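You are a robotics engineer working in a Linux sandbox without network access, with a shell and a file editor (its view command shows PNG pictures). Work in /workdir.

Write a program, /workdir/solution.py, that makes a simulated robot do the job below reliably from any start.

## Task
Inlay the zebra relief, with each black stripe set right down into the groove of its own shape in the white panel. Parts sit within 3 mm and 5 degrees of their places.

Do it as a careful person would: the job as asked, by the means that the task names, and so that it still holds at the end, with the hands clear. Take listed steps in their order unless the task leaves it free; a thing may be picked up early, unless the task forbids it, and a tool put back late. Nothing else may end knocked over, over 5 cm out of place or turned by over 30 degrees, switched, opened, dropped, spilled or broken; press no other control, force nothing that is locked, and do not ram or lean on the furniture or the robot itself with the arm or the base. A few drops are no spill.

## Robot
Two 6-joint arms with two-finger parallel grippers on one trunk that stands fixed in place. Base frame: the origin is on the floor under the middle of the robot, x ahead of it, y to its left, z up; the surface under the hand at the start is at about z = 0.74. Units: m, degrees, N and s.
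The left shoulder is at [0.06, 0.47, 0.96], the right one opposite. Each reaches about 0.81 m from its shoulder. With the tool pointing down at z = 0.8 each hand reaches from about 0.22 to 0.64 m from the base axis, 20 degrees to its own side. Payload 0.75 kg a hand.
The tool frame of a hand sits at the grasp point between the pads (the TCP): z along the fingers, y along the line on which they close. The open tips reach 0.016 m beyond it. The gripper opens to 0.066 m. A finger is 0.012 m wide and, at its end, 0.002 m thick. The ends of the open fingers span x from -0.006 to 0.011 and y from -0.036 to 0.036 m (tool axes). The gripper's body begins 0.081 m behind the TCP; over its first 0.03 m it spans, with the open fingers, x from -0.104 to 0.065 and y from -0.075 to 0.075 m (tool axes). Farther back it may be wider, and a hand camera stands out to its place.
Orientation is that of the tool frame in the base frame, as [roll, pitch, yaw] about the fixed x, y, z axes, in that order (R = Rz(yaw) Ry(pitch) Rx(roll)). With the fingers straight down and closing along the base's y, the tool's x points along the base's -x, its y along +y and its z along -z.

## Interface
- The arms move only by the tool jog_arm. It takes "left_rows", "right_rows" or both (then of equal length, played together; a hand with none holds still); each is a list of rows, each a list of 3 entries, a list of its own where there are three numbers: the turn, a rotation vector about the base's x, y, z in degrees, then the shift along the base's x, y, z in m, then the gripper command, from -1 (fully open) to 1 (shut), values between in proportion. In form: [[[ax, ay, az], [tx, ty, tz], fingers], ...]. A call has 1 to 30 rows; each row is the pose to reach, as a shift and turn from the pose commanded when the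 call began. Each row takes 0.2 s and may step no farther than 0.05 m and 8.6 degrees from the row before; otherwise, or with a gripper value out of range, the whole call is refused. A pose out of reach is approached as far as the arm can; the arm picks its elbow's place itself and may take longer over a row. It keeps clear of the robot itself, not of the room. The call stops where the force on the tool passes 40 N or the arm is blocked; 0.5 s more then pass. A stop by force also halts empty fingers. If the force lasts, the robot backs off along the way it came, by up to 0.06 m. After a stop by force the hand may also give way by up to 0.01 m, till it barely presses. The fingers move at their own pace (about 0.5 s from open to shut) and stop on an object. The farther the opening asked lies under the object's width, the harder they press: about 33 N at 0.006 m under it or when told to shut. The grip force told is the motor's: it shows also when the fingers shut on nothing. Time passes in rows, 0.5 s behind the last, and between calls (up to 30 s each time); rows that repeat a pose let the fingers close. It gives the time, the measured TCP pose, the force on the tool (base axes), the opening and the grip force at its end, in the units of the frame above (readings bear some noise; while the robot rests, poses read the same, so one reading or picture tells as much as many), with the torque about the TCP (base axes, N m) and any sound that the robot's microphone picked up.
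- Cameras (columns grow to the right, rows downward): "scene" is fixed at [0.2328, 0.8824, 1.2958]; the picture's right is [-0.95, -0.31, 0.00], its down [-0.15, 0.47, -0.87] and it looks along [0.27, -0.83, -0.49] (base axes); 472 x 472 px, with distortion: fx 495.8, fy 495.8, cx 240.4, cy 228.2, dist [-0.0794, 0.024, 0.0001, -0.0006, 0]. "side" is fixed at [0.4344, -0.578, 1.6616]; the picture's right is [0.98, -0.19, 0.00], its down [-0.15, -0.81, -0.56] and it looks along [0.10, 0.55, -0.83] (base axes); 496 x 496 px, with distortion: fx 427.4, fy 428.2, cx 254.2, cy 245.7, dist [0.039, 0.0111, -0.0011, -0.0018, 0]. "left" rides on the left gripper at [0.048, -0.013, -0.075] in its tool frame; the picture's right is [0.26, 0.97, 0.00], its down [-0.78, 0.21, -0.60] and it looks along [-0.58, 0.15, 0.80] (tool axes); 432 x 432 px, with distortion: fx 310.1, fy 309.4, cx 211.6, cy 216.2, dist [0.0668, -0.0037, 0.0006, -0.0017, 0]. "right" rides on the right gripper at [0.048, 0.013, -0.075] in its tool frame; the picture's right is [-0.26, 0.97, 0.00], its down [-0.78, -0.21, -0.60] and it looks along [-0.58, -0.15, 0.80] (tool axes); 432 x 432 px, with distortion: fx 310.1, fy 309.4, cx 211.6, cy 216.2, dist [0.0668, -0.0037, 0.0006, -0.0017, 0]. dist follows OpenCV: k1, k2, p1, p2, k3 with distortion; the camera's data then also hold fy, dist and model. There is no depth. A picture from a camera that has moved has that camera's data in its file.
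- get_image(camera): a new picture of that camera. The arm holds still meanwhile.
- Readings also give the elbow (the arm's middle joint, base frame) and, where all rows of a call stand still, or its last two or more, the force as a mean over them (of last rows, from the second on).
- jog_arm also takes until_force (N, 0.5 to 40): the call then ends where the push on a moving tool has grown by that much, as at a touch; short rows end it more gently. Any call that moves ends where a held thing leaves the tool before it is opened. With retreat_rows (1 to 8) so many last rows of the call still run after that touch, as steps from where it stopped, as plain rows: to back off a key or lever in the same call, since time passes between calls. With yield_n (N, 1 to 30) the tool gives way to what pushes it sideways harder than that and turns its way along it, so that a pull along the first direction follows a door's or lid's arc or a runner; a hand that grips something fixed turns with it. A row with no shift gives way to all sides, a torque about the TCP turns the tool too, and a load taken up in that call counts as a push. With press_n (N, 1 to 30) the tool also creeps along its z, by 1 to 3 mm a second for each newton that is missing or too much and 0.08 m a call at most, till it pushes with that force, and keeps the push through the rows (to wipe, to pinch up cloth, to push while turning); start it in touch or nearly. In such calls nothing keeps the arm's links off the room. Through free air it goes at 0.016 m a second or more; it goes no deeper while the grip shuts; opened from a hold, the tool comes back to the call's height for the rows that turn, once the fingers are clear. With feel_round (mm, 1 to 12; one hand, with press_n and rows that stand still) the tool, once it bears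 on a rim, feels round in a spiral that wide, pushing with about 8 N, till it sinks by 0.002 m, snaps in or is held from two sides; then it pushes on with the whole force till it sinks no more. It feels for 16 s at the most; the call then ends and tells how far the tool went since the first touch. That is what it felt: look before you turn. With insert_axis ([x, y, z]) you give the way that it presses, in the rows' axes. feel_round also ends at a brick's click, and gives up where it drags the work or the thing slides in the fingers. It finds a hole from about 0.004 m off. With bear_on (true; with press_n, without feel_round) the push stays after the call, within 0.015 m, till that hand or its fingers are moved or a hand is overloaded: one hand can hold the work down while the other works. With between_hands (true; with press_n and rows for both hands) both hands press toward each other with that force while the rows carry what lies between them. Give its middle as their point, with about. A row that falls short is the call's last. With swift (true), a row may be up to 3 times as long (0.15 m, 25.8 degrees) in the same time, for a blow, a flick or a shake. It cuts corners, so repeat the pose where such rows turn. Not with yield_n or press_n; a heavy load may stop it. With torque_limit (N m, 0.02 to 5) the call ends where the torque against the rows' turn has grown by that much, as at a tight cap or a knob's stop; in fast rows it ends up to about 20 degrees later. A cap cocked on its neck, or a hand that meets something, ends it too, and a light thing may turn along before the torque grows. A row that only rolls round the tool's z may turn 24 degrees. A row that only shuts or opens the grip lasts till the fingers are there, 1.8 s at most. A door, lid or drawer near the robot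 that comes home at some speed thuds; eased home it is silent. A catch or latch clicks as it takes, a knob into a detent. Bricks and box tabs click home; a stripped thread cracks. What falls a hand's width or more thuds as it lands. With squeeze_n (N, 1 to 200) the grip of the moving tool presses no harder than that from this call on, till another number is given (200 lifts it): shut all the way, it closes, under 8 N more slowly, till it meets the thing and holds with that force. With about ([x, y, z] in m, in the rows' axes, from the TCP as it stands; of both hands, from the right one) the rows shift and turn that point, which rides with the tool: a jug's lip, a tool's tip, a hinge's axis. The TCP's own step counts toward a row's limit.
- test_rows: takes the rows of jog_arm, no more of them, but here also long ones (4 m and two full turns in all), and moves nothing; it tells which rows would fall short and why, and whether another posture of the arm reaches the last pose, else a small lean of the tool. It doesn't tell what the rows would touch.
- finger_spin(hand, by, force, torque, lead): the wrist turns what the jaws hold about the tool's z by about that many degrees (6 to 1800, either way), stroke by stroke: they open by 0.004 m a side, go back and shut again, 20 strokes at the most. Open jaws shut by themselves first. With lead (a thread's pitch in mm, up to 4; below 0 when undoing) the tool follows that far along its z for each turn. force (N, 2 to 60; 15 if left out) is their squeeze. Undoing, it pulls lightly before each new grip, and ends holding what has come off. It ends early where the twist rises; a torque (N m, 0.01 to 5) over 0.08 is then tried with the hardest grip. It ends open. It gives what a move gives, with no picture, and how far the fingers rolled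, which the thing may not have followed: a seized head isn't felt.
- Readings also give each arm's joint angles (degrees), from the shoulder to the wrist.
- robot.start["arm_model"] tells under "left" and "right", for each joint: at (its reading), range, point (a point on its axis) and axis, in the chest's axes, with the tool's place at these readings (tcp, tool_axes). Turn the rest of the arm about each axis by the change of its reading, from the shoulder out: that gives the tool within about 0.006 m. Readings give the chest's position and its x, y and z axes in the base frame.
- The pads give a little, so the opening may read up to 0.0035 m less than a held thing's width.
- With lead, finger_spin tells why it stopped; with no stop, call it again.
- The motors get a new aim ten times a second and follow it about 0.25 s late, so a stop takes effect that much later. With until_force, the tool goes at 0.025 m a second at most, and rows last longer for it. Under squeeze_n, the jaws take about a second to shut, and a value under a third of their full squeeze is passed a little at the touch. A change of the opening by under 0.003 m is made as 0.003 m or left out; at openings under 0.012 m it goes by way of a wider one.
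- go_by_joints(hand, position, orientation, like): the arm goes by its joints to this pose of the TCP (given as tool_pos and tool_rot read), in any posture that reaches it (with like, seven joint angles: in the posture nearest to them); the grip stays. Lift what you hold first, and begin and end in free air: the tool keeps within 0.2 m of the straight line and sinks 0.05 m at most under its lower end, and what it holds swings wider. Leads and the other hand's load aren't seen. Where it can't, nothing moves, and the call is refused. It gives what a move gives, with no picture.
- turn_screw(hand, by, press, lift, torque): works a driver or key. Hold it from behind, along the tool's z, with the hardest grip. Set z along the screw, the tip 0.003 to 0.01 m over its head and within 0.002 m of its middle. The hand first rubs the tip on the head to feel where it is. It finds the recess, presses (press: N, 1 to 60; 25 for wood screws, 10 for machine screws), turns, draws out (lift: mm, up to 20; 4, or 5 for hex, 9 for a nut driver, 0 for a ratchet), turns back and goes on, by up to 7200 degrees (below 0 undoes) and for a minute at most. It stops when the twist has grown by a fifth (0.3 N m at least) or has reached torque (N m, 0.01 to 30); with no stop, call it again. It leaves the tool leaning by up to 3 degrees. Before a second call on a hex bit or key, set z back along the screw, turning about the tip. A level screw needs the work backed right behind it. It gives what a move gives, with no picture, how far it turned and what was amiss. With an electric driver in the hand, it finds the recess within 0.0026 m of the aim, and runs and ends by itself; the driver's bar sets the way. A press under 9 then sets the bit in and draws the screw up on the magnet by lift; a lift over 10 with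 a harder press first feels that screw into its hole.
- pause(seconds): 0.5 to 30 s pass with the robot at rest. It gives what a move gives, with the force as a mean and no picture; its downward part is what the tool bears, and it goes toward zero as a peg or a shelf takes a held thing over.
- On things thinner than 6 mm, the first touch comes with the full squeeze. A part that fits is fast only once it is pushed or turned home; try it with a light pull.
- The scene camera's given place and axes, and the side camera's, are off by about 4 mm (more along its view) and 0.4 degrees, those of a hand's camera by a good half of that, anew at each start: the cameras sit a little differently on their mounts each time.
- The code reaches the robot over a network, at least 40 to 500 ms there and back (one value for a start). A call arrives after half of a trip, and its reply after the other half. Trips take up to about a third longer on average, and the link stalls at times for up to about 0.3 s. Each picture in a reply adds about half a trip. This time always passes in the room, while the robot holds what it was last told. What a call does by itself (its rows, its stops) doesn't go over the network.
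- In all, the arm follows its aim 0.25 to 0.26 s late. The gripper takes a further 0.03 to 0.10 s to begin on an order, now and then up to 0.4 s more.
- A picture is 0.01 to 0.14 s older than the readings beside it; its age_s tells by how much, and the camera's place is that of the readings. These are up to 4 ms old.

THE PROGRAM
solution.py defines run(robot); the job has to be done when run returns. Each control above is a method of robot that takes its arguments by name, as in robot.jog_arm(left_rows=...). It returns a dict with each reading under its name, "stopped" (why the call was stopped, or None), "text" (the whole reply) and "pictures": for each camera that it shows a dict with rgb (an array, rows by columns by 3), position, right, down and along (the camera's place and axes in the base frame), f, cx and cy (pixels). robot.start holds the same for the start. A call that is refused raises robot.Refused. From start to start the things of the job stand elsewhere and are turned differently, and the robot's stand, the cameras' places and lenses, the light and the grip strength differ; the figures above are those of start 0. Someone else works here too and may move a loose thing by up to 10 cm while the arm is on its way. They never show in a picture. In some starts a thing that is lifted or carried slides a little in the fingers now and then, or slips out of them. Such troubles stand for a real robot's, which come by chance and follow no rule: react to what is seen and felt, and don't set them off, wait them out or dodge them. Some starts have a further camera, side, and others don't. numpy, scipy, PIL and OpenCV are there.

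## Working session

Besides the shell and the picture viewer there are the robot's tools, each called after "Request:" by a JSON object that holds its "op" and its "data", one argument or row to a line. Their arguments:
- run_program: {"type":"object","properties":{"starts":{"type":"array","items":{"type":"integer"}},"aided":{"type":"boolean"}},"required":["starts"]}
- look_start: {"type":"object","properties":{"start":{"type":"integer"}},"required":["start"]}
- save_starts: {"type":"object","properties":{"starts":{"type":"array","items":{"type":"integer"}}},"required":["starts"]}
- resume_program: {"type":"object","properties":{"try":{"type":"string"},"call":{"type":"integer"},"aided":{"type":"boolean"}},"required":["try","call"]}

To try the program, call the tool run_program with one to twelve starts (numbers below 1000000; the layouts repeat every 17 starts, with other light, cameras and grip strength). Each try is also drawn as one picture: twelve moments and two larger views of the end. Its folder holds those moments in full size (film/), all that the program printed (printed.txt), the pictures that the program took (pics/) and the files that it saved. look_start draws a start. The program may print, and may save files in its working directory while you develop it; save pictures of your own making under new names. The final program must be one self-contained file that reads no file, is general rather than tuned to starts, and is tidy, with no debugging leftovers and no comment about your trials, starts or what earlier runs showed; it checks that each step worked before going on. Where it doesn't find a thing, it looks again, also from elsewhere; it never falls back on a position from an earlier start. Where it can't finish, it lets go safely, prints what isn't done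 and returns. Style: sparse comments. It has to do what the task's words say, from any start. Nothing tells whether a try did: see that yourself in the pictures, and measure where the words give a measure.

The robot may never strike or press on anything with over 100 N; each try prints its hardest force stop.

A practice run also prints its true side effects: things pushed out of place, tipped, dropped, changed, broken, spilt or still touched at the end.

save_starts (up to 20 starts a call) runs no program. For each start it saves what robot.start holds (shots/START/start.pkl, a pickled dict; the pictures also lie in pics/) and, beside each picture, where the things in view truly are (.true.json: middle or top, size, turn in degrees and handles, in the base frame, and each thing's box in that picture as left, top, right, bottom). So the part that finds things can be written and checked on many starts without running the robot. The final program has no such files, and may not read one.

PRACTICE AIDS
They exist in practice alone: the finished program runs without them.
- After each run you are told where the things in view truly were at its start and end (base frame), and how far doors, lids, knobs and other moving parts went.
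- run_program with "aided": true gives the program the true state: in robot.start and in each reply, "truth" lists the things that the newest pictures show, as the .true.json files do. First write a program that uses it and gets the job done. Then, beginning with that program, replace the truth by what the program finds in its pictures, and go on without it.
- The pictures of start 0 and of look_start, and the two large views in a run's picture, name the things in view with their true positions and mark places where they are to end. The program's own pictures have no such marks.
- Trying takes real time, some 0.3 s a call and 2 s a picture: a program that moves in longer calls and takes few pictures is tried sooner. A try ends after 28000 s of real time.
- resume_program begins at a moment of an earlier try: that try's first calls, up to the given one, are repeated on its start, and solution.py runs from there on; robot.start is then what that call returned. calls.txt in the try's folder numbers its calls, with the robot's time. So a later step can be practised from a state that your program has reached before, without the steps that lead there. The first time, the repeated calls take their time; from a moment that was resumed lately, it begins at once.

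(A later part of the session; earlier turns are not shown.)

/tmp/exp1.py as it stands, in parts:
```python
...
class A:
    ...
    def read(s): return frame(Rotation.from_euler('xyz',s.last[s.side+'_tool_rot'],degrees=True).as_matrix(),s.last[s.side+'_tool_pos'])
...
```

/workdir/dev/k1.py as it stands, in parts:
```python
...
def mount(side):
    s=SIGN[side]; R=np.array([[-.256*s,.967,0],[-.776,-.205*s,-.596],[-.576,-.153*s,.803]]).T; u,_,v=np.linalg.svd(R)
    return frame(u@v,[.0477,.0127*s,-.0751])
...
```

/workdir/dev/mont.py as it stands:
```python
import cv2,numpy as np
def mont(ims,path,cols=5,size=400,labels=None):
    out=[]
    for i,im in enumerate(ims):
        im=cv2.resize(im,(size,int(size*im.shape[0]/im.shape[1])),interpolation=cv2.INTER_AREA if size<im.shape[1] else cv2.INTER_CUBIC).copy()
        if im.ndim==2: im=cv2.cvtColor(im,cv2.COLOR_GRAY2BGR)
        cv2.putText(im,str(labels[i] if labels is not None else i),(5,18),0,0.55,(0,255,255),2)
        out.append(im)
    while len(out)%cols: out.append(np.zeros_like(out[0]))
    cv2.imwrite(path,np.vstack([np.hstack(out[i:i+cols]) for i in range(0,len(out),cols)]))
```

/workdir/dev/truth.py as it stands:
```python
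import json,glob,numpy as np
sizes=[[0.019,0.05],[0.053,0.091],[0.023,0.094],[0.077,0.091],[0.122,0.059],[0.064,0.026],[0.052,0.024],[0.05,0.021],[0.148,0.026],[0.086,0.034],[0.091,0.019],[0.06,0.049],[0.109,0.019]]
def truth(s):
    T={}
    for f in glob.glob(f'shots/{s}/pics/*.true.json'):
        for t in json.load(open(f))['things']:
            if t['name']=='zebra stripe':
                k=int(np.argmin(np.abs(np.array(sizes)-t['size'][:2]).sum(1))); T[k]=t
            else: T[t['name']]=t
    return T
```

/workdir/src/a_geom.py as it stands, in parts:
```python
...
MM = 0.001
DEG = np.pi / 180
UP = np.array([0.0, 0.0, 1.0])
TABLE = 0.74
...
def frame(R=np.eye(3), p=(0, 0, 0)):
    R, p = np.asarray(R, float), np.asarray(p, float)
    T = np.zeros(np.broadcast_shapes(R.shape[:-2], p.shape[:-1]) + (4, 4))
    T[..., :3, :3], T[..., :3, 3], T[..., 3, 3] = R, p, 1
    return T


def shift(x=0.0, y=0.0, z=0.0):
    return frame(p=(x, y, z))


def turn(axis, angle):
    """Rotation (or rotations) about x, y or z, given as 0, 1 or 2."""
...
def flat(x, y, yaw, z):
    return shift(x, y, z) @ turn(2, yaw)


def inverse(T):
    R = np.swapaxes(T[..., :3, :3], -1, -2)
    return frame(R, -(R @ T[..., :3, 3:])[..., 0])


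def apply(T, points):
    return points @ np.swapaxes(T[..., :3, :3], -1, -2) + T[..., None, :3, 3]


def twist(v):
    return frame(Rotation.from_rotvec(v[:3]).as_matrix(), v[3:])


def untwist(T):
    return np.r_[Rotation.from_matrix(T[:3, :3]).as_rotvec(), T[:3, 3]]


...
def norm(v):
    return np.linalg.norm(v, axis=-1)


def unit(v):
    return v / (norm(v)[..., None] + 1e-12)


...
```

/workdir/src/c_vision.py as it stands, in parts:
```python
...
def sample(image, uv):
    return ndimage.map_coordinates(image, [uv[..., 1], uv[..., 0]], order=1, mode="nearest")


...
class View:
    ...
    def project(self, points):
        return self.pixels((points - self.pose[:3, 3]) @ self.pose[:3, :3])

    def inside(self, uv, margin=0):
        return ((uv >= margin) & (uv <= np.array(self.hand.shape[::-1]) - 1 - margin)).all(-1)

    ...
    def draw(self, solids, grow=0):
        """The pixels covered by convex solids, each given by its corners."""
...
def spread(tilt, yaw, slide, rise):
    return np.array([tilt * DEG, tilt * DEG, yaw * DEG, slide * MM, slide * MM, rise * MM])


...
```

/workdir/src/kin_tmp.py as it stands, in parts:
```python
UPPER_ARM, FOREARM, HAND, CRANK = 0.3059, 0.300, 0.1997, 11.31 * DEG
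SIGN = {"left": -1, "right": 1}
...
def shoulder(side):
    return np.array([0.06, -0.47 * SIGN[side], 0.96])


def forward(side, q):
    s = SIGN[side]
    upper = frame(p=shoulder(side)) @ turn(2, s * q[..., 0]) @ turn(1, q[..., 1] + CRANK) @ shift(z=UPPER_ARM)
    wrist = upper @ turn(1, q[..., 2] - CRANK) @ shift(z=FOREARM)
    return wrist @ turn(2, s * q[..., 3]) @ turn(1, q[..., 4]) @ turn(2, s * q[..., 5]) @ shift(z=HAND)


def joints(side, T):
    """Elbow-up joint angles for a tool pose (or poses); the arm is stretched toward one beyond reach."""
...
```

View /workdir/view/t.png

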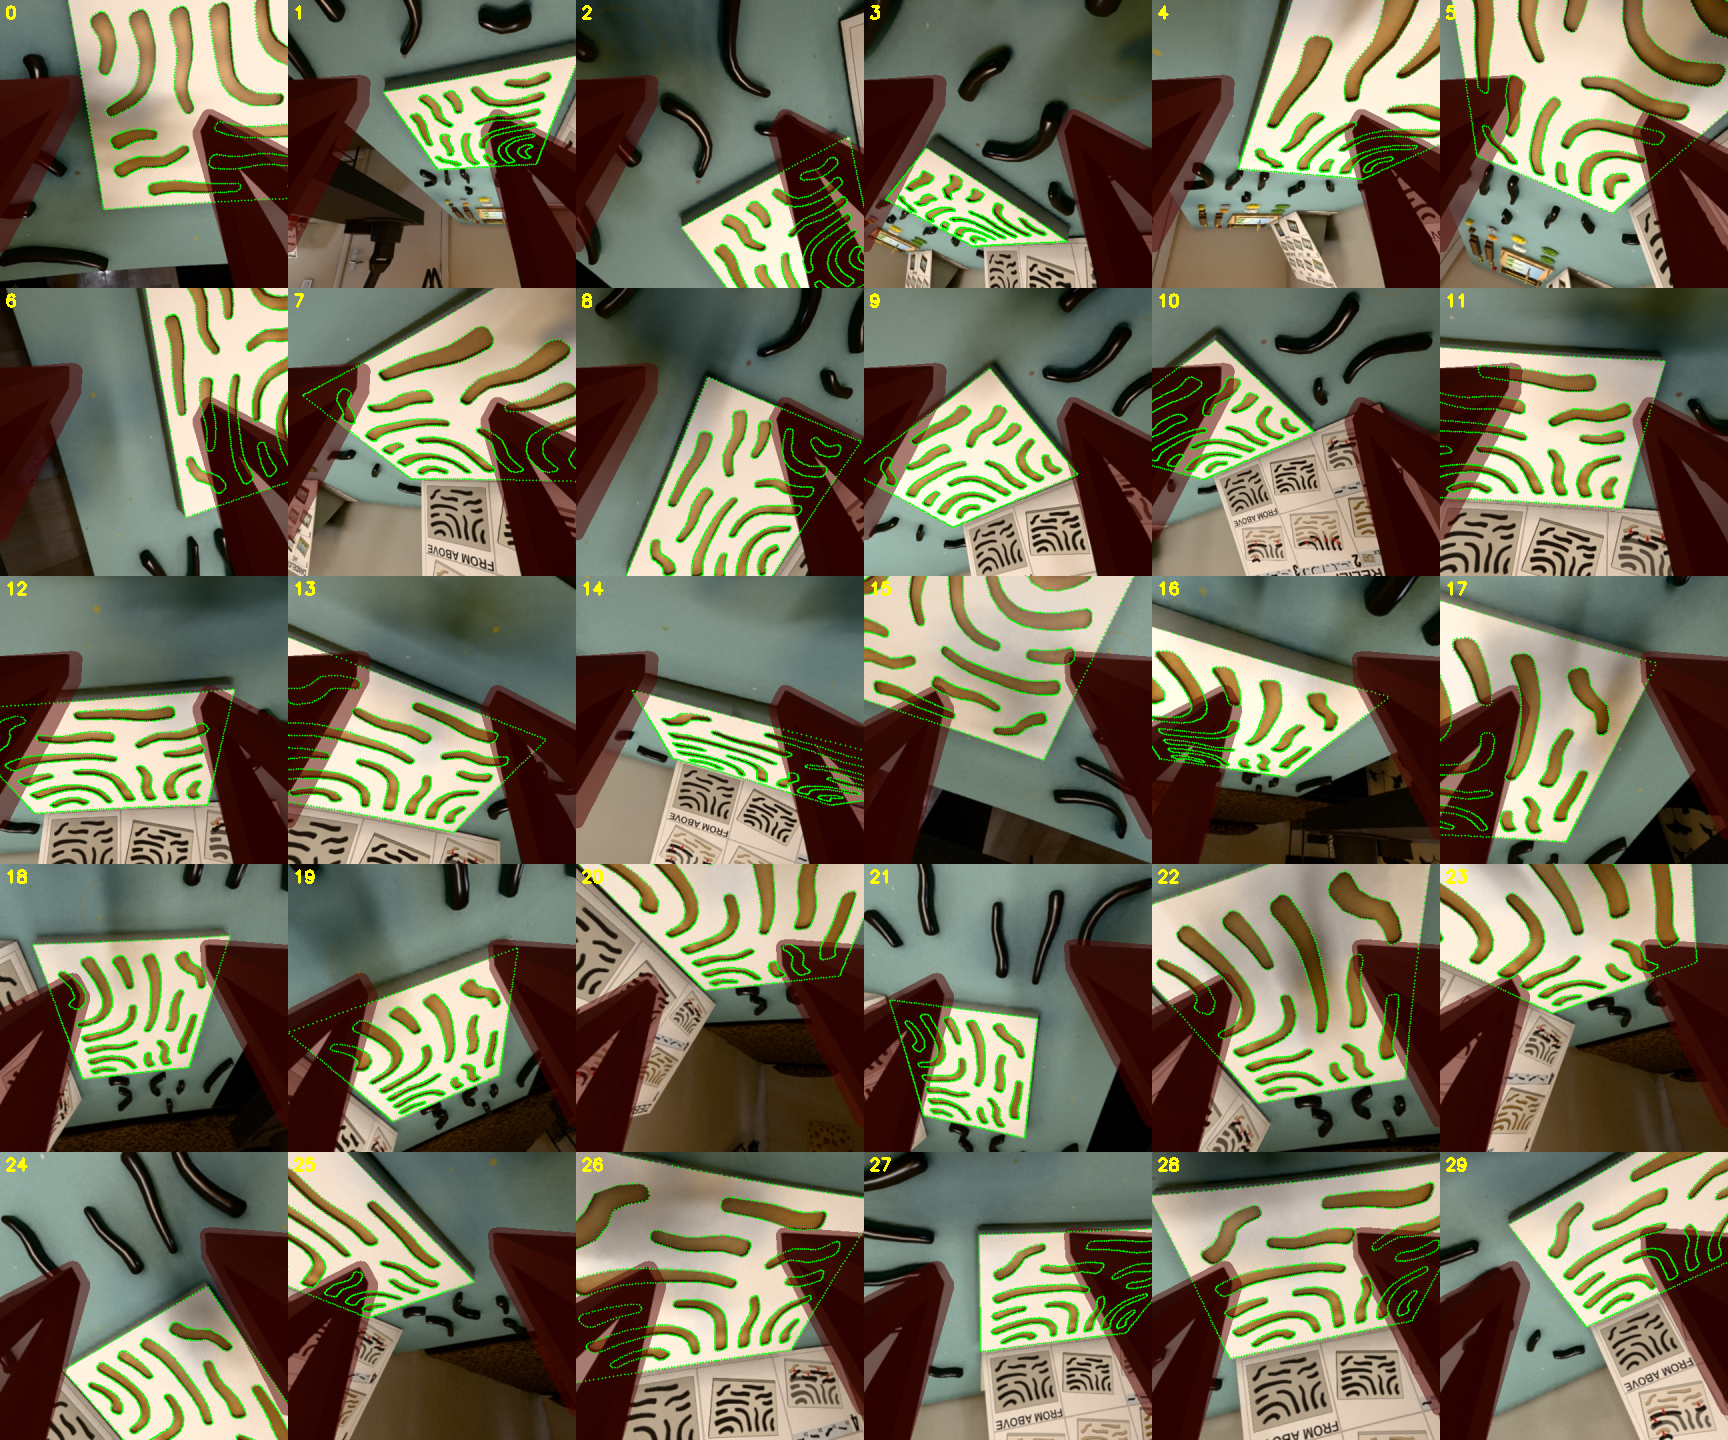

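```bash
cd /workdir; cat > dev/k2.py <<'E'
import sys; sys.path.insert(0,'dev')
from k1 import *
from plot import *
np.set_printoptions(suppress=True,linewidth=220,precision=2)
D=pickle.load(open('dev/k1.pkl','rb'))
def chain(side,q,L=np.zeros(3),K=np.zeros((6,2))):
    s=SIGN[side]; F=[]
    T=frame(p=shoulder(side))@turn(2,s*q[:,0]); F.append((T,2,s))
    T=T@turn(0,K[1,0])@shift(K[1,1]*.3)@turn(1,q[:,1]+CRANK); F.append((T,1,1))
    T=T@shift(z=UPPER_ARM+L[0])@turn(0,K[2,0])@turn(2,K[2,1])@turn(1,q[:,2]-CRANK); F.append((T,1,1))
    T=T@shift(z=FOREARM+L[1])@turn(0,K[3,0])@shift(y=K[3,1]*.3)@turn(2,s*q[:,3]); F.append((T,2,s))
    T=T@turn(0,K[4,0])@shift(K[4,1]*.3)@turn(1,q[:,4]); F.append((T,1,1))
    T=T@turn(0,K[5,0])@shift(y=K[5,1]*.3)@turn(2,s*q[:,5]); F.append((T,2,s))
    return F,T@shift(z=HAND+L[2])
def grav(side,q):
    F,T=chain(side,q); O=[f[0][:,:3,3] for f in F]; A=[f[0][:,:3,f[1]]*f[2] for f in F]
    m=[(0.8,O[0]*.3+O[2]*.7,2),(0.7,(O[2]+O[3])/2,3),(0.7,O[3]+T[:,:3,:3]@[-0.012,0,0.085],6)]
    return np.stack([sum((A[j]*np.cross(c-O[j],[0,0,-9.81*w])).sum(1) for w,c,k in m if j<k) for j in range(6)],1)
G={'off':[2]*6,'base':[.3]*3+[8]*3,'mount':[.3]*3+[3]*3,'flex':[1e-4,.3,.3,2,2,2],'back':[1e-4,1e-4,1e-4,.5,.5,.5],'dir':[.3]*6,'gain':[2]*6,'len':[2]*3,'skew':[.5]*12,'cyc':[.5]*12}
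sc=np.r_[[DEG]*3,[MM]*3]
def fit(key,names,show=False):
    side=key[1]; d=D[key]; q=joints(side,np.array([o['read'] for o in d])); cam=np.array([o['P']@o['cam'] for o in d]); g=grav(side,q)
    dirn=np.sign(np.diff(q,axis=0,prepend=q[:1]))
    sd=np.concatenate([G[n] for n in names]); cut=np.cumsum([len(G[n]) for n in names])[:-1]
    def res(x):
        p={n:np.zeros(len(G[n])) for n in G}; p.update(zip(names,np.split(x*sd,cut)))
        dq=p['off']+p['flex']*g+p['back']*np.tanh(g/.02)+p['dir']*dirn+p['gain']*(q-q.mean(0))+p['cyc'][:6]*np.sin(q)+p['cyc'][6:]*np.cos(q)
        T=shift(*shoulder(side))@twist(p['base']*sc)@shift(*-shoulder(side))@chain(side,q+dq*DEG,p['len']*MM,p['skew'].reshape(6,2)*DEG)[1]
        t=cam@inverse(twist(p['mount']*sc)@mount(side))
        return np.c_[Rotation.from_matrix(t[:,:3,:3]@T[:,:3,:3].transpose(0,2,1)).as_rotvec(degrees=True),(t-T)[:,:3,3]/MM],p
    s=optimize.least_squares(lambda x:np.r_[(res(x)[0]/[.05,.05,.05,.2,.2,.2]).ravel(),x],np.zeros(len(sd)),loss='soft_l1',f_scale=2)
    r,p=res(s.x); print(key,'+'.join(names[3:]).ljust(22),r.std(0),np.abs(r).max(0))
    if show: print('   ',{n:p[n].round(2).tolist() for n in names})
    return q,g,r
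if __name__=='__main__':
  for key in D:
    B=['off','base','mount']
    fit(key,B,1)
    for e in ['flex','back','dir','gain','len','skew','cyc']: fit(key,B+[e])
    fit(key,list(G),1)
E
python dev/k2.py
```

```text
('008_start7', 'left')                        [0.03 0.05 0.03 0.16 0.14 0.18] [0.1  0.18 0.06 0.57 0.32 0.41]
    {'off': [-0.84, -0.23, -0.18, 2.64, 0.52, -1.57], 'base': [-0.18, 0.31, 0.02, 0.97, 2.22, -0.38], 'mount': [-0.14, -0.1, 0.03, 1.77, -0.81, -4.05]}
('008_start7', 'left') flex                   [0.03 0.05 0.02 0.16 0.13 0.17] [0.1  0.18 0.06 0.59 0.28 0.37]
('008_start7', 'left') back                   [0.03 0.05 0.03 0.16 0.14 0.18] [0.09 0.18 0.06 0.55 0.36 0.4 ]
('008_start7', 'left') dir                    [0.03 0.05 0.03 0.16 0.13 0.18] [0.1  0.19 0.05 0.52 0.31 0.4 ]
('008_start7', 'left') gain                   [0.03 0.05 0.02 0.14 0.13 0.18] [0.09 0.17 0.06 0.56 0.35 0.37]
('008_start7', 'left') len                    [0.03 0.05 0.02 0.16 0.13 0.17] [0.1  0.18 0.05 0.57 0.32 0.37]
('008_start7', 'left') skew                   [0.03 0.05 0.02 0.14 0.13 0.17] [0.09 0.2  0.04 0.49 0.32 0.38]
('008_start7', 'left') cyc                    [0.03 0.05 0.02 0.15 0.12 0.18] [0.08 0.19 0.06 0.57 0.3  0.4 ]
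('008_start7', 'left') flex+back+dir+gain+len+skew+cyc [0.02 0.04 0.02 0.13 0.12 0.16] [0.05 0.2  0.06 0.47 0.33 0.32]
    {'off': [-0.95, -0.45, -0.19, 2.72, 0.62, -1.61], 'base': [-0.14, 0.38, 0.02, 1.38, 2.01, -0.95], 'mount': [-0.13, -0.11, 0.03, 1.83, -0.85, -3.5], 'flex': [-0.0, 0.04, -0.04, 0.1, -0.06, 0.02], 'back': [0.0, -0.0, -0.0, -0.02, -0.0, -0.01], 'dir': [0.0, -0.0, -0.0, 0.0, -0.01, 0.0], 'gain': [0.08, 0.03, 0.25, -0.12, 0.15, 0.01], 'len': [-0.94, -1.08, -1.21], 'skew': [0.0, 0.0, -0.05, 0.25, 0.01, 0.04, -0.02, -0.1, 0.01, 0.03, -0.02, 0.0], 'cyc': [-0.01, -0.05, 0.04, 0.15, -0.05, -0.01, 0.15, -0.12, 0.09, -0.1, 0.04, 0.02]}
('008_start7', 'right')                        [0.04 0.05 0.03 0.17 0.17 0.2 ] [0.14 0.15 0.07 0.52 0.41 0.57]
    {'off': [-0.49, -0.02, 0.11, 1.91, 2.55, -3.02], 'base': [0.23, -0.02, -0.01, 9.42, -2.19, -1.18], 'mount': [-0.05, 0.2, -0.05, -3.23, 0.36, 5.13]}
('008_start7', 'right') flex                   [0.03 0.05 0.03 0.16 0.16 0.2 ] [0.11 0.14 0.07 0.5  0.38 0.56]
('008_start7', 'right') back                   [0.04 0.05 0.04 0.17 0.16 0.2 ] [0.13 0.14 0.07 0.51 0.36 0.55]
('008_start7', 'right') dir                    [0.04 0.04 0.03 0.18 0.15 0.18] [0.15 0.15 0.07 0.54 0.37 0.47]
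('008_start7', 'right') gain                   [0.03 0.05 0.04 0.16 0.15 0.19] [0.12 0.13 0.09 0.52 0.36 0.58]
('008_start7', 'right') len                    [0.04 0.04 0.03 0.16 0.14 0.2 ] [0.14 0.14 0.07 0.49 0.34 0.58]
('008_start7', 'right') skew                   [0.03 0.04 0.03 0.15 0.14 0.2 ] [0.06 0.15 0.07 0.57 0.31 0.67]
('008_start7', 'right') cyc                    [0.03 0.04 0.04 0.15 0.15 0.19] [0.09 0.13 0.09 0.52 0.42 0.58]
('008_start7', 'right') flex+back+dir+gain+len+skew+cyc [0.03 0.03 0.02 0.15 0.14 0.16] [0.06 0.12 0.05 0.59 0.31 0.51]
    {'off': [-0.23, -0.02, 0.04, 1.79, 2.26, -2.99], 'base': [0.17, 0.02, -0.01, 10.56, -1.1, -1.49], 'mount': [-0.04, 0.17, -0.05, -3.2, 0.4, 3.39], 'flex': [-0.0, -0.01, -0.01, 0.17, 0.15, 0.21], 'back': [-0.0, 0.0, -0.0, 0.01, -0.02, -0.03], 'dir': [-0.0, -0.01, 0.0, -0.0, 0.0, 0.02], 'gain': [0.08, 0.02, 0.15, 0.23, -0.04, -0.01], 'len': [0.52, -0.13, 1.54], 'skew': [0.0, 0.0, -0.02, -0.42, 0.08, -0.11, -0.01, -0.08, -0.04, -0.07, -0.04, -0.01], 'cyc': [-0.12, 0.09, -0.05, -0.08, 0.31, 0.03, -0.09, 0.11, 0.15, 0.18, 0.02, 0.01]}
('008_start3', 'left')                        [0.03 0.04 0.02 0.13 0.15 0.17] [0.09 0.1  0.05 0.49 0.38 0.51]
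    {'off': [-0.19, -0.01, 0.13, 0.54, 1.33, 2.2], 'base': [-0.01, -0.04, 0.0, 5.12, 0.54, 0.14], 'mount': [0.01, 0.12, -0.04, -0.9, 1.5, 1.3]}
('008_start3', 'left') flex                   [0.03 0.04 0.02 0.14 0.15 0.17] [0.08 0.09 0.05 0.5  0.38 0.51]
('008_start3', 'left') back                   [0.03 0.04 0.02 0.14 0.15 0.17] [0.08 0.09 0.06 0.5  0.36 0.52]
('008_start3', 'left') dir                    [0.03 0.04 0.02 0.13 0.15 0.15] [0.09 0.1  0.05 0.51 0.39 0.49]
('008_start3', 'left') gain                   [0.03 0.04 0.02 0.13 0.14 0.16] [0.1  0.09 0.05 0.45 0.32 0.49]
('008_start3', 'left') len                    [0.03 0.04 0.02 0.13 0.15 0.16] [0.09 0.09 0.04 0.45 0.31 0.48]
('008_start3', 'left') skew                   [0.03 0.04 0.02 0.13 0.13 0.14] [0.09 0.1  0.04 0.43 0.31 0.36]
('008_start3', 'left') cyc                    [0.03 0.04 0.02 0.14 0.14 0.15] [0.1  0.1  0.04 0.43 0.32 0.46]
('008_start3', 'left') flex+back+dir+gain+len+skew+cyc [0.03 0.03 0.01 0.13 0.13 0.13] [0.08 0.1  0.04 0.4  0.28 0.27]
    {'off': [-0.26, 0.01, 0.22, 0.51, 1.31, 2.21], 'base': [0.0, -0.03, 0.01, 5.41, 0.28, -0.18], 'mount': [0.01, 0.12, -0.04, -0.87, 1.51, 0.61], 'flex': [0.0, -0.06, -0.01, -0.04, 0.05, 0.17], 'back': [-0.0, 0.0, -0.0, -0.01, -0.01, -0.01], 'dir': [-0.0, -0.0, 0.01, -0.01, 0.0, 0.01], 'gain': [0.1, 0.25, 0.07, -0.1, -0.06, -0.01], 'len': [-0.05, -0.28, 0.46], 'skew': [-0.0, -0.0, 0.05, 0.01, 0.02, -0.04, -0.01, -0.04, 0.05, 0.01, -0.02, 0.01], 'cyc': [-0.04, 0.14, -0.05, 0.1, 0.04, 0.02, 0.08, 0.3, 0.12, 0.07, -0.05, 0.02]}
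('008_start3', 'right')                        [0.02 0.04 0.02 0.17 0.16 0.18] [0.05 0.08 0.06 0.37 0.53 0.4 ]
    {'off': [-0.02, 0.35, -0.39, 0.21, 0.36, 0.3], 'base': [0.06, -0.2, -0.0, -0.23, -0.45, -1.45], 'mount': [0.11, 0.05, 0.01, 0.64, 1.28, -2.14]}
('008_start3', 'right') flex                   [0.02 0.04 0.02 0.16 0.16 0.17] [0.06 0.08 0.05 0.36 0.56 0.4 ]
('008_start3', 'right') back                   [0.02 0.04 0.02 0.17 0.16 0.18] [0.05 0.07 0.06 0.37 0.53 0.4 ]
('008_start3', 'right') dir                    [0.02 0.04 0.02 0.16 0.15 0.18] [0.05 0.08 0.05 0.39 0.45 0.41]
('008_start3', 'right') gain                   [0.02 0.04 0.02 0.15 0.15 0.17] [0.06 0.08 0.05 0.33 0.48 0.4 ]
('008_start3', 'right') len                    [0.02 0.04 0.02 0.15 0.15 0.17] [0.05 0.07 0.05 0.35 0.48 0.41]
('008_start3', 'right') skew                   [0.02 0.04 0.02 0.14 0.16 0.18] [0.05 0.07 0.05 0.31 0.48 0.42]
('008_start3', 'right') cyc                    [0.02 0.04 0.02 0.14 0.15 0.17] [0.05 0.08 0.05 0.32 0.49 0.39]
('008_start3', 'right') flex+back+dir+gain+len+skew+cyc [0.02 0.03 0.02 0.13 0.15 0.17] [0.05 0.07 0.05 0.31 0.46 0.42]
    {'off': [0.24, 0.16, -0.16, 0.38, 0.38, 0.32], 'base': [0.02, -0.14, 0.01, 0.12, 0.05, -1.81], 'mount': [0.12, 0.05, 0.01, 0.77, 1.29, -1.8], 'flex': [0.0, 0.04, -0.09, -0.2, -0.05, -0.1], 'back': [-0.0, 0.0, 0.0, 0.0, 0.01, 0.01], 'dir': [0.0, 0.0, -0.0, 0.0, -0.0, -0.01], 'gain': [0.04, -0.28, -0.12, -0.1, 0.09, 0.0], 'len': [-0.4, -0.57, -0.55], 'skew': [-0.0, -0.0, 0.01, 0.07, 0.07, -0.04, 0.07, -0.18, -0.04, -0.04, 0.03, 0.02], 'cyc': [-0.14, -0.04, 0.1, 0.03, -0.06, -0.01, -0.04, -0.21, -0.07, -0.18, 0.09, -0.02]}
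```

```bash
cd /workdir; cat > src/d_kin.py <<'E'


# ---------------------------------------------------------------- arms
E
cat src/kin_tmp.py >> src/d_kin.py; cat >> src/d_kin.py <<'E'


class Calibration:
    """Joint offsets and the true seats of an arm and its camera, learnt from views of the panel."""
    SPREAD = np.r_[np.array([1.5, 1, 1, 3, 3, 3]) * DEG, spread(0.3, 0.3, 12, 6), spread(0.25, 0.25, 2.5, 2.5)]
    NOISE = spread(0.05, 0.05, 0.2, 0.2)

    def __init__(self, side, mount):
        self.side, self.drawn_mount = side, mount
        self.adopt(np.zeros(18))

    def adopt(self, values):
        self.values, self.offsets = values, values[:6]
        self.seat = shift(*shoulder(self.side)) @ twist(values[6:12]) @ shift(*-shoulder(self.side))
        self.mount = twist(values[12:]) @ self.drawn_mount

    def tool(self, q):
        return self.seat @ forward(self.side, q + self.offsets)

    def joints(self, tool):
        return joints(self.side, inverse(self.seat) @ tool) - self.offsets

    def learn(self, sightings):
        """Fits pairs of read joint angles and true camera poses; returns the worst miss."""
        q, cameras = map(np.array, zip(*sightings))

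        def misses(scaled):
            self.adopt(scaled * self.SPREAD)
            error = inverse(self.tool(q)) @ cameras @ inverse(self.mount)
            return np.c_[Rotation.from_matrix(error[:, :3, :3]).as_rotvec(), error[:, :3, 3]]

        best = optimize.least_squares(lambda x: np.r_[(misses(x) / self.NOISE).ravel(), x], self.values / self.SPREAD)
        return norm(misses(best.x)[:, 3:]).max()
E
cat > dev/base.py <<'E'
import sys,time,pickle,os,glob,json; sys.path.insert(0,'dev')
exec(''.join(open(f).read() for f in sorted(glob.glob('src/[a-z]_*.py'))))
from mont import mont
from truth import truth
np.set_printoptions(suppress=True,linewidth=220,precision=2)
def mount(side):
    s=SIGN[side]; R=np.array([[-.256*s,.967,0],[-.776,-.205*s,-.596],[-.576,-.153*s,.803]]).T; u,_,v=np.linalg.svd(R)
    return frame(u@v,[.0477,.0127*s,-.0751])
def calviews(run):
    f=f'dev/cv_{run}.pkl'
    P,log=pickle.load(open(f'runs/{run}/log.pkl','rb')); D=pickle.load(open('dev/k1.pkl','rb')); V=[]
    for side in SIGN:
        c=Calibration(side,mount(side)); c.learn([(joints(side,o['read']),o['P']@o['cam']) for o in D[run,side]])
        for l in log:
            if l['kind']=='pic' and l['side']==side:
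                v=View(l['pic']); v.q=joints(side,v.pose@inverse(mount(side))); t=c.tool(v.q); v.pose=t@c.mount; v.side=side
                v.hand=v.draw([apply(t,f) for f in fingers(0.066)],5); V.append(v)
    return shift(*P),V
def truepose(t,k):
    return flat(*t['centre'][:2],(t['yaw']+90)*DEG,TABLE)@shift(*-(GROOVES[k].max(0)+GROOVES[k].min(0))/2)
E
cat > dev/s1.py <<'E'
from base import *
P,V=calviews('008_start3'); T=truth(3); ims=[]
for k in (0,7,1,10,12,2):
    X=truepose(T[k],k); mid,ac,h=ribs(k)
    def carve(G):
        W=apply(X,G.reshape(-1,3)); vals=[]
        for v in V:
            uv=v.project(W); z=apply(inverse(v.pose),W)[:,2]; ok=~v.at(v.hand,uv)&(z>0.03)&(z<0.3)
            vals.append(np.where(ok,sample(v.rgb[...,1],uv)/np.maximum(sample(v.bg,uv),20),np.nan))
        return np.nanpercentile(np.array(vals),90,axis=0).reshape(G.shape[:2])
    for v in V:
        if not hasattr(v,'bg'): v.bg=cv2.morphologyEx(cv2.GaussianBlur(v.rgb[...,1],(0,0),1),cv2.MORPH_CLOSE,np.ones((61,61),np.uint8))
    for i in (2,len(mid)//2,len(mid)-3):
        a=np.arange(-15,15,.15)*MM; z=np.arange(24,-6,-.15)*MM
        G=lifted(mid[i]+a[:,None]*ac[i])[None]+z[:,None,None]*UP
        im=cv2.cvtColor(np.clip(carve(G)*255,0,255).astype(np.uint8),cv2.COLOR_GRAY2BGR)
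        cv2.rectangle(im,(int(100-h[i]/MM/.15),40),(int(100+h[i]/MM/.15),160),(0,0,255)); ims.append(im)
    for i,j in((2,0),(-3,-1)):
        d=unit(mid[j]-mid[i]); a=np.arange(-15,15,.15)*MM
        G=lifted(mid[i]+a[:,None]*d)[None]+z[:,None,None]*UP
        im=cv2.cvtColor(np.clip(carve(G)*255,0,255).astype(np.uint8),cv2.COLOR_GRAY2BGR)
        cv2.rectangle(im,(100,40),(int(100+norm(mid[j]-mid[i])/MM/.15),160),(0,0,255)); ims.append(im)
    G=lifted(np.zeros((1,2)),0.005)[None]+lifted(mid[2]+a[:,None]*ac[2])[None]+np.outer(a,np.r_[unit(mid[0]-mid[2]),0])[:,None]
    ims.append(cv2.cvtColor(np.clip(carve(G)*255,0,255).astype(np.uint8),cv2.COLOR_GRAY2BGR))
mont(ims,'view/t.png',6,280)
E
time python dev/s1.py 2>&1 | grep -v -i warn
```

```text
  return fnb._ureduce(a,
  im=cv2.cvtColor(np.clip(carve(G)*255,0,255).astype(np.uint8),cv2.COLOR_GRAY2BGR)
  im=cv2.cvtColor(np.clip(carve(G)*255,0,255).astype(np.uint8),cv2.COLOR_GRAY2BGR)
real	1m0.718s
user	1m0.459s
sys	0m0.362s
```

View /workdir/view/t.png

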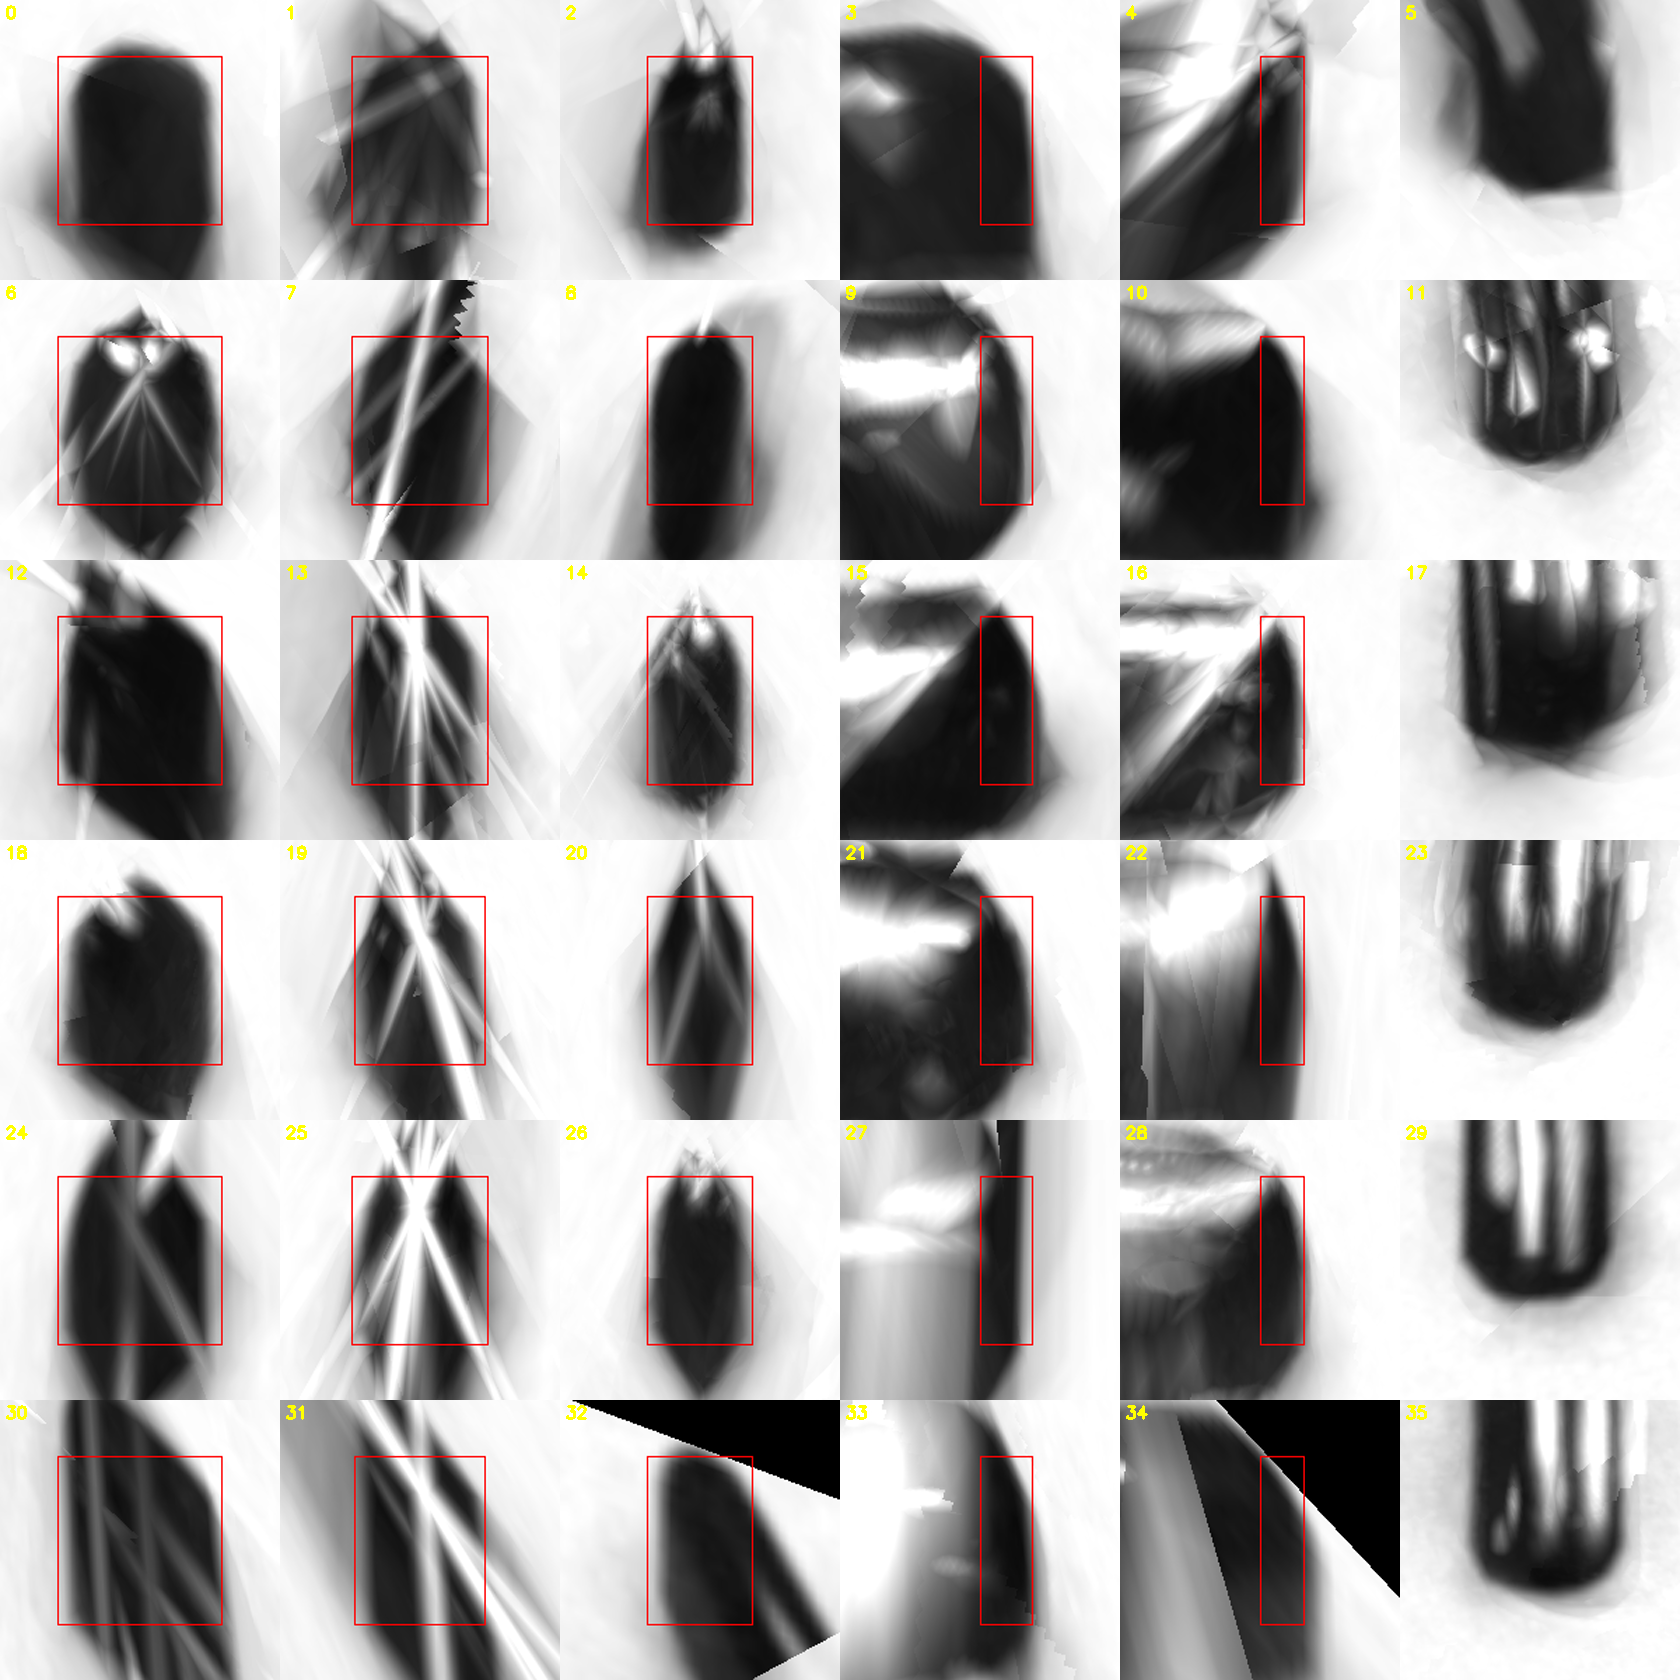

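```bash
cd /workdir; python - <<'E'
s=open('src/b_kit.py').read()
s=s.replace('''PANEL = Panel()
''','''SHAPE = dict(wide=7.6, narrow=4.6, height=18.0, height2=18.0, dome=6.0, dome2=4.0, cham=0.01, chamz=1.0, p1=.866, p2=.5, z1=.5, z2=.866,
             d0=4.7, d1=3.0, d2=2.4, d3=3.8, w0=.42, w1=.8, w2=.8, w3=.42, h0=13., h1=16.5, h2=16.5, h3=13.)


class Stripe:
    """A stripe in the panel's axes, its underside at z = 0; its outline is its silhouette in a view."""
    channel = 1

    def __init__(self, index, s=SHAPE):
        line = np.reshape(CENTRE_LINES[index], (-1, 2)) * MM
        along = unit(np.gradient(line, axis=0))
        middle = np.vstack([line[0] - np.outer([s['d0'], s['d1']], along[0]) * MM, line,
                            line[-1] + np.outer([s['d2'], s['d3']], along[-1]) * MM])
        across = np.pad(along, ((2, 2), (0, 0)), "edge")[:, ::-1] * [-1, 1]
        half = np.r_[s['w0'] * s['wide'], s['w1'] * s['wide'], np.linspace(s['wide'], s['narrow'], len(line)), s['w2'] * s['narrow'], s['w3'] * s['narrow']] * MM
        top = np.r_[s['h0'], s['h1'], np.linspace(s['height'], s['height2'], len(line)), s['h2'], s['h3']] * MM
        dome = np.pad(np.linspace(s['dome'], s['dome2'], len(line)), 2, "edge") * MM
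        ys = np.c_[half - s['cham'] * MM, half, half, half * s['p1'], half * s['p2']]
        zs = np.c_[0 * top, 0 * top + s['chamz'] * MM, top - dome, top - dome * (1 - s['z1']), top - dome * (1 - s['z2'])]
        ys, zs = np.c_[ys, 0 * top, -ys[:, ::-1]], np.c_[zs, top, zs[:, ::-1]]
        self.centre = np.r_[np.average(line, 0, half[2:-2]), 0]
        self.sections = np.dstack([middle[:, None] + ys[..., None] * across[:, None], zs]) - self.centre
        self.trace()

    def trace(self):
        v, w = self.sections, np.roll(self.sections, -1, 1)
        faces = unit(np.cross(v[1:] - w[:-1], v[:-1] - w[1:]))
        ends = [np.broadcast_to(unit(v[i].mean(0) * [1, 1, 0] - v[j].mean(0) * [1, 1, 0]), v[:1].shape)
                for i, j in ((0, 1), (-1, -2))]
        ringed = np.vstack([ends[0], faces, ends[1]])
        groups = [(v[:-1], v[1:], faces, np.roll(faces, 1, 1)), (v, w, ringed[1:], ringed[:-1])]
        a, b, left, right = (np.vstack([part.reshape(-1, 3) for part in parts]) for parts in zip(*groups))
        count = np.ceil(norm(b - a) / (2.5 * MM)).astype(int)
        edge = np.repeat(np.arange(len(a)), count)
        share = np.concatenate([(np.arange(n) + 0.5) / n for n in count])
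        self.points = a[edge] + share[:, None] * (b - a)[edge]
        self.tangents, self.faces = unit(b - a)[edge], np.stack([left[edge], right[edge]])

    def solids(self, pose):
        placed = apply(pose, self.sections)
        return np.concatenate([placed[:-1], placed[1:]], 1)

    def outline(self, view, pose):
        eye = (inverse(pose) @ view.pose)[:3, 3]
        facing = (self.faces * (eye - self.points)).sum(2) > 0
        rim = facing[0] != facing[1]
        points, tangents, outward = self.points[rim], self.tangents[rim], self.faces[:, rim].sum(0)
        aside = unit(np.cross(tangents, eye - points))
        aside *= np.sign((aside * outward).sum(1))[:, None]
        beside = points + aside * 1.5 * norm(eye - points)[:, None] / view.focal[0]
        clear = ~view.at(view.draw(self.solids(pose)), view.project(apply(pose, beside)))
        return points[clear], tangents[clear], aside[clear]


PANEL = Panel()
STRIPES = [Stripe(i) for i in range(len(GROOVES))]
''')
open('src/b_kit.py','w').write(s)
E
cat > dev/s2.py <<'E'
from base import *
P,V=calviews('008_start3'); T=truth(3)
X={k:truepose(T[k],k)@shift(*STRIPES[k].centre) for k in range(13)}
S=STRIPES[0]; print((S.faces[0]*(S.points-[0,0,.009])).sum(1).mean())
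ims=[]; data=[]
for k in range(13):
    vs=[v for v in V if v.inside(v.project(X[k][:3,3]),10) and 0.05<apply(inverse(v.pose),X[k][None,:3,3])[0,2]<0.22 and not v.at(v.hand,v.project(X[k][:3,3]))]
    if len(vs)<3: continue
    hid=[v.hand|v.draw(np.vstack([STRIPES[j].solids(X[j]) for j in X if j!=k]),3) for v in vs]
    t=time.time(); f=Fit(STRIPES[k],vs,X[k],spread(.2,3,3,.3),np.array([2,1.5,1,.7])*MM,hid)
    print(k,len(vs),f.count,'%.2f %.2f'%(f.share,np.median(f.misses)),untwist(inverse(X[k])@f.pose)/([DEG]*3+[MM]*3),'%.2f'%(time.time()-t))
    data.append((k,vs,hid,f.pose))
    for v in sorted(vs,key=lambda v:norm(v.pose[:3,3]-X[k][:3,3]))[:2]:
        uv=v.project(apply(f.pose,STRIPES[k].outline(v,f.pose)[0])); c=(uv.max(0)+uv.min(0))/2; r=np.ptp(uv,axis=0).max()/2+10; z=200/r
        im=cv2.warpAffine((255*(v.rgb[:,:,::-1]/255)**.6).astype(np.uint8),np.array([[z,0,200-z*c[0]],[0,z,200-z*c[1]]]),(400,400),flags=cv2.INTER_CUBIC)
        for u in (uv-c)*z+200: cv2.circle(im,tuple(np.round(u).astype(int)),1,(0,255,255),-1)
        ims.append(im)
mont(ims[:16],'view/t.png',4,400)
E
time python dev/s2.py
```

```text
0.011392589600152754
1 3 288 0.88 0.32 [-0.02 -0.01  0.18  0.42  0.4   0.41] 0.02
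7 3 204 0.88 0.31 [ 0.03  0.01 -0.76  0.03 -0.01  0.21] 0.01
8 3 203 0.86 0.36 [-0.04  0.01 -0.01 -0.02 -0.11  0.13] 0.02
10 3 202 0.85 0.28 [ 0.   -0.01  0.12 -0.23 -0.31  0.08] 0.01
real	0m1.108s
user	0m0.971s
sys	0m0.297s
```

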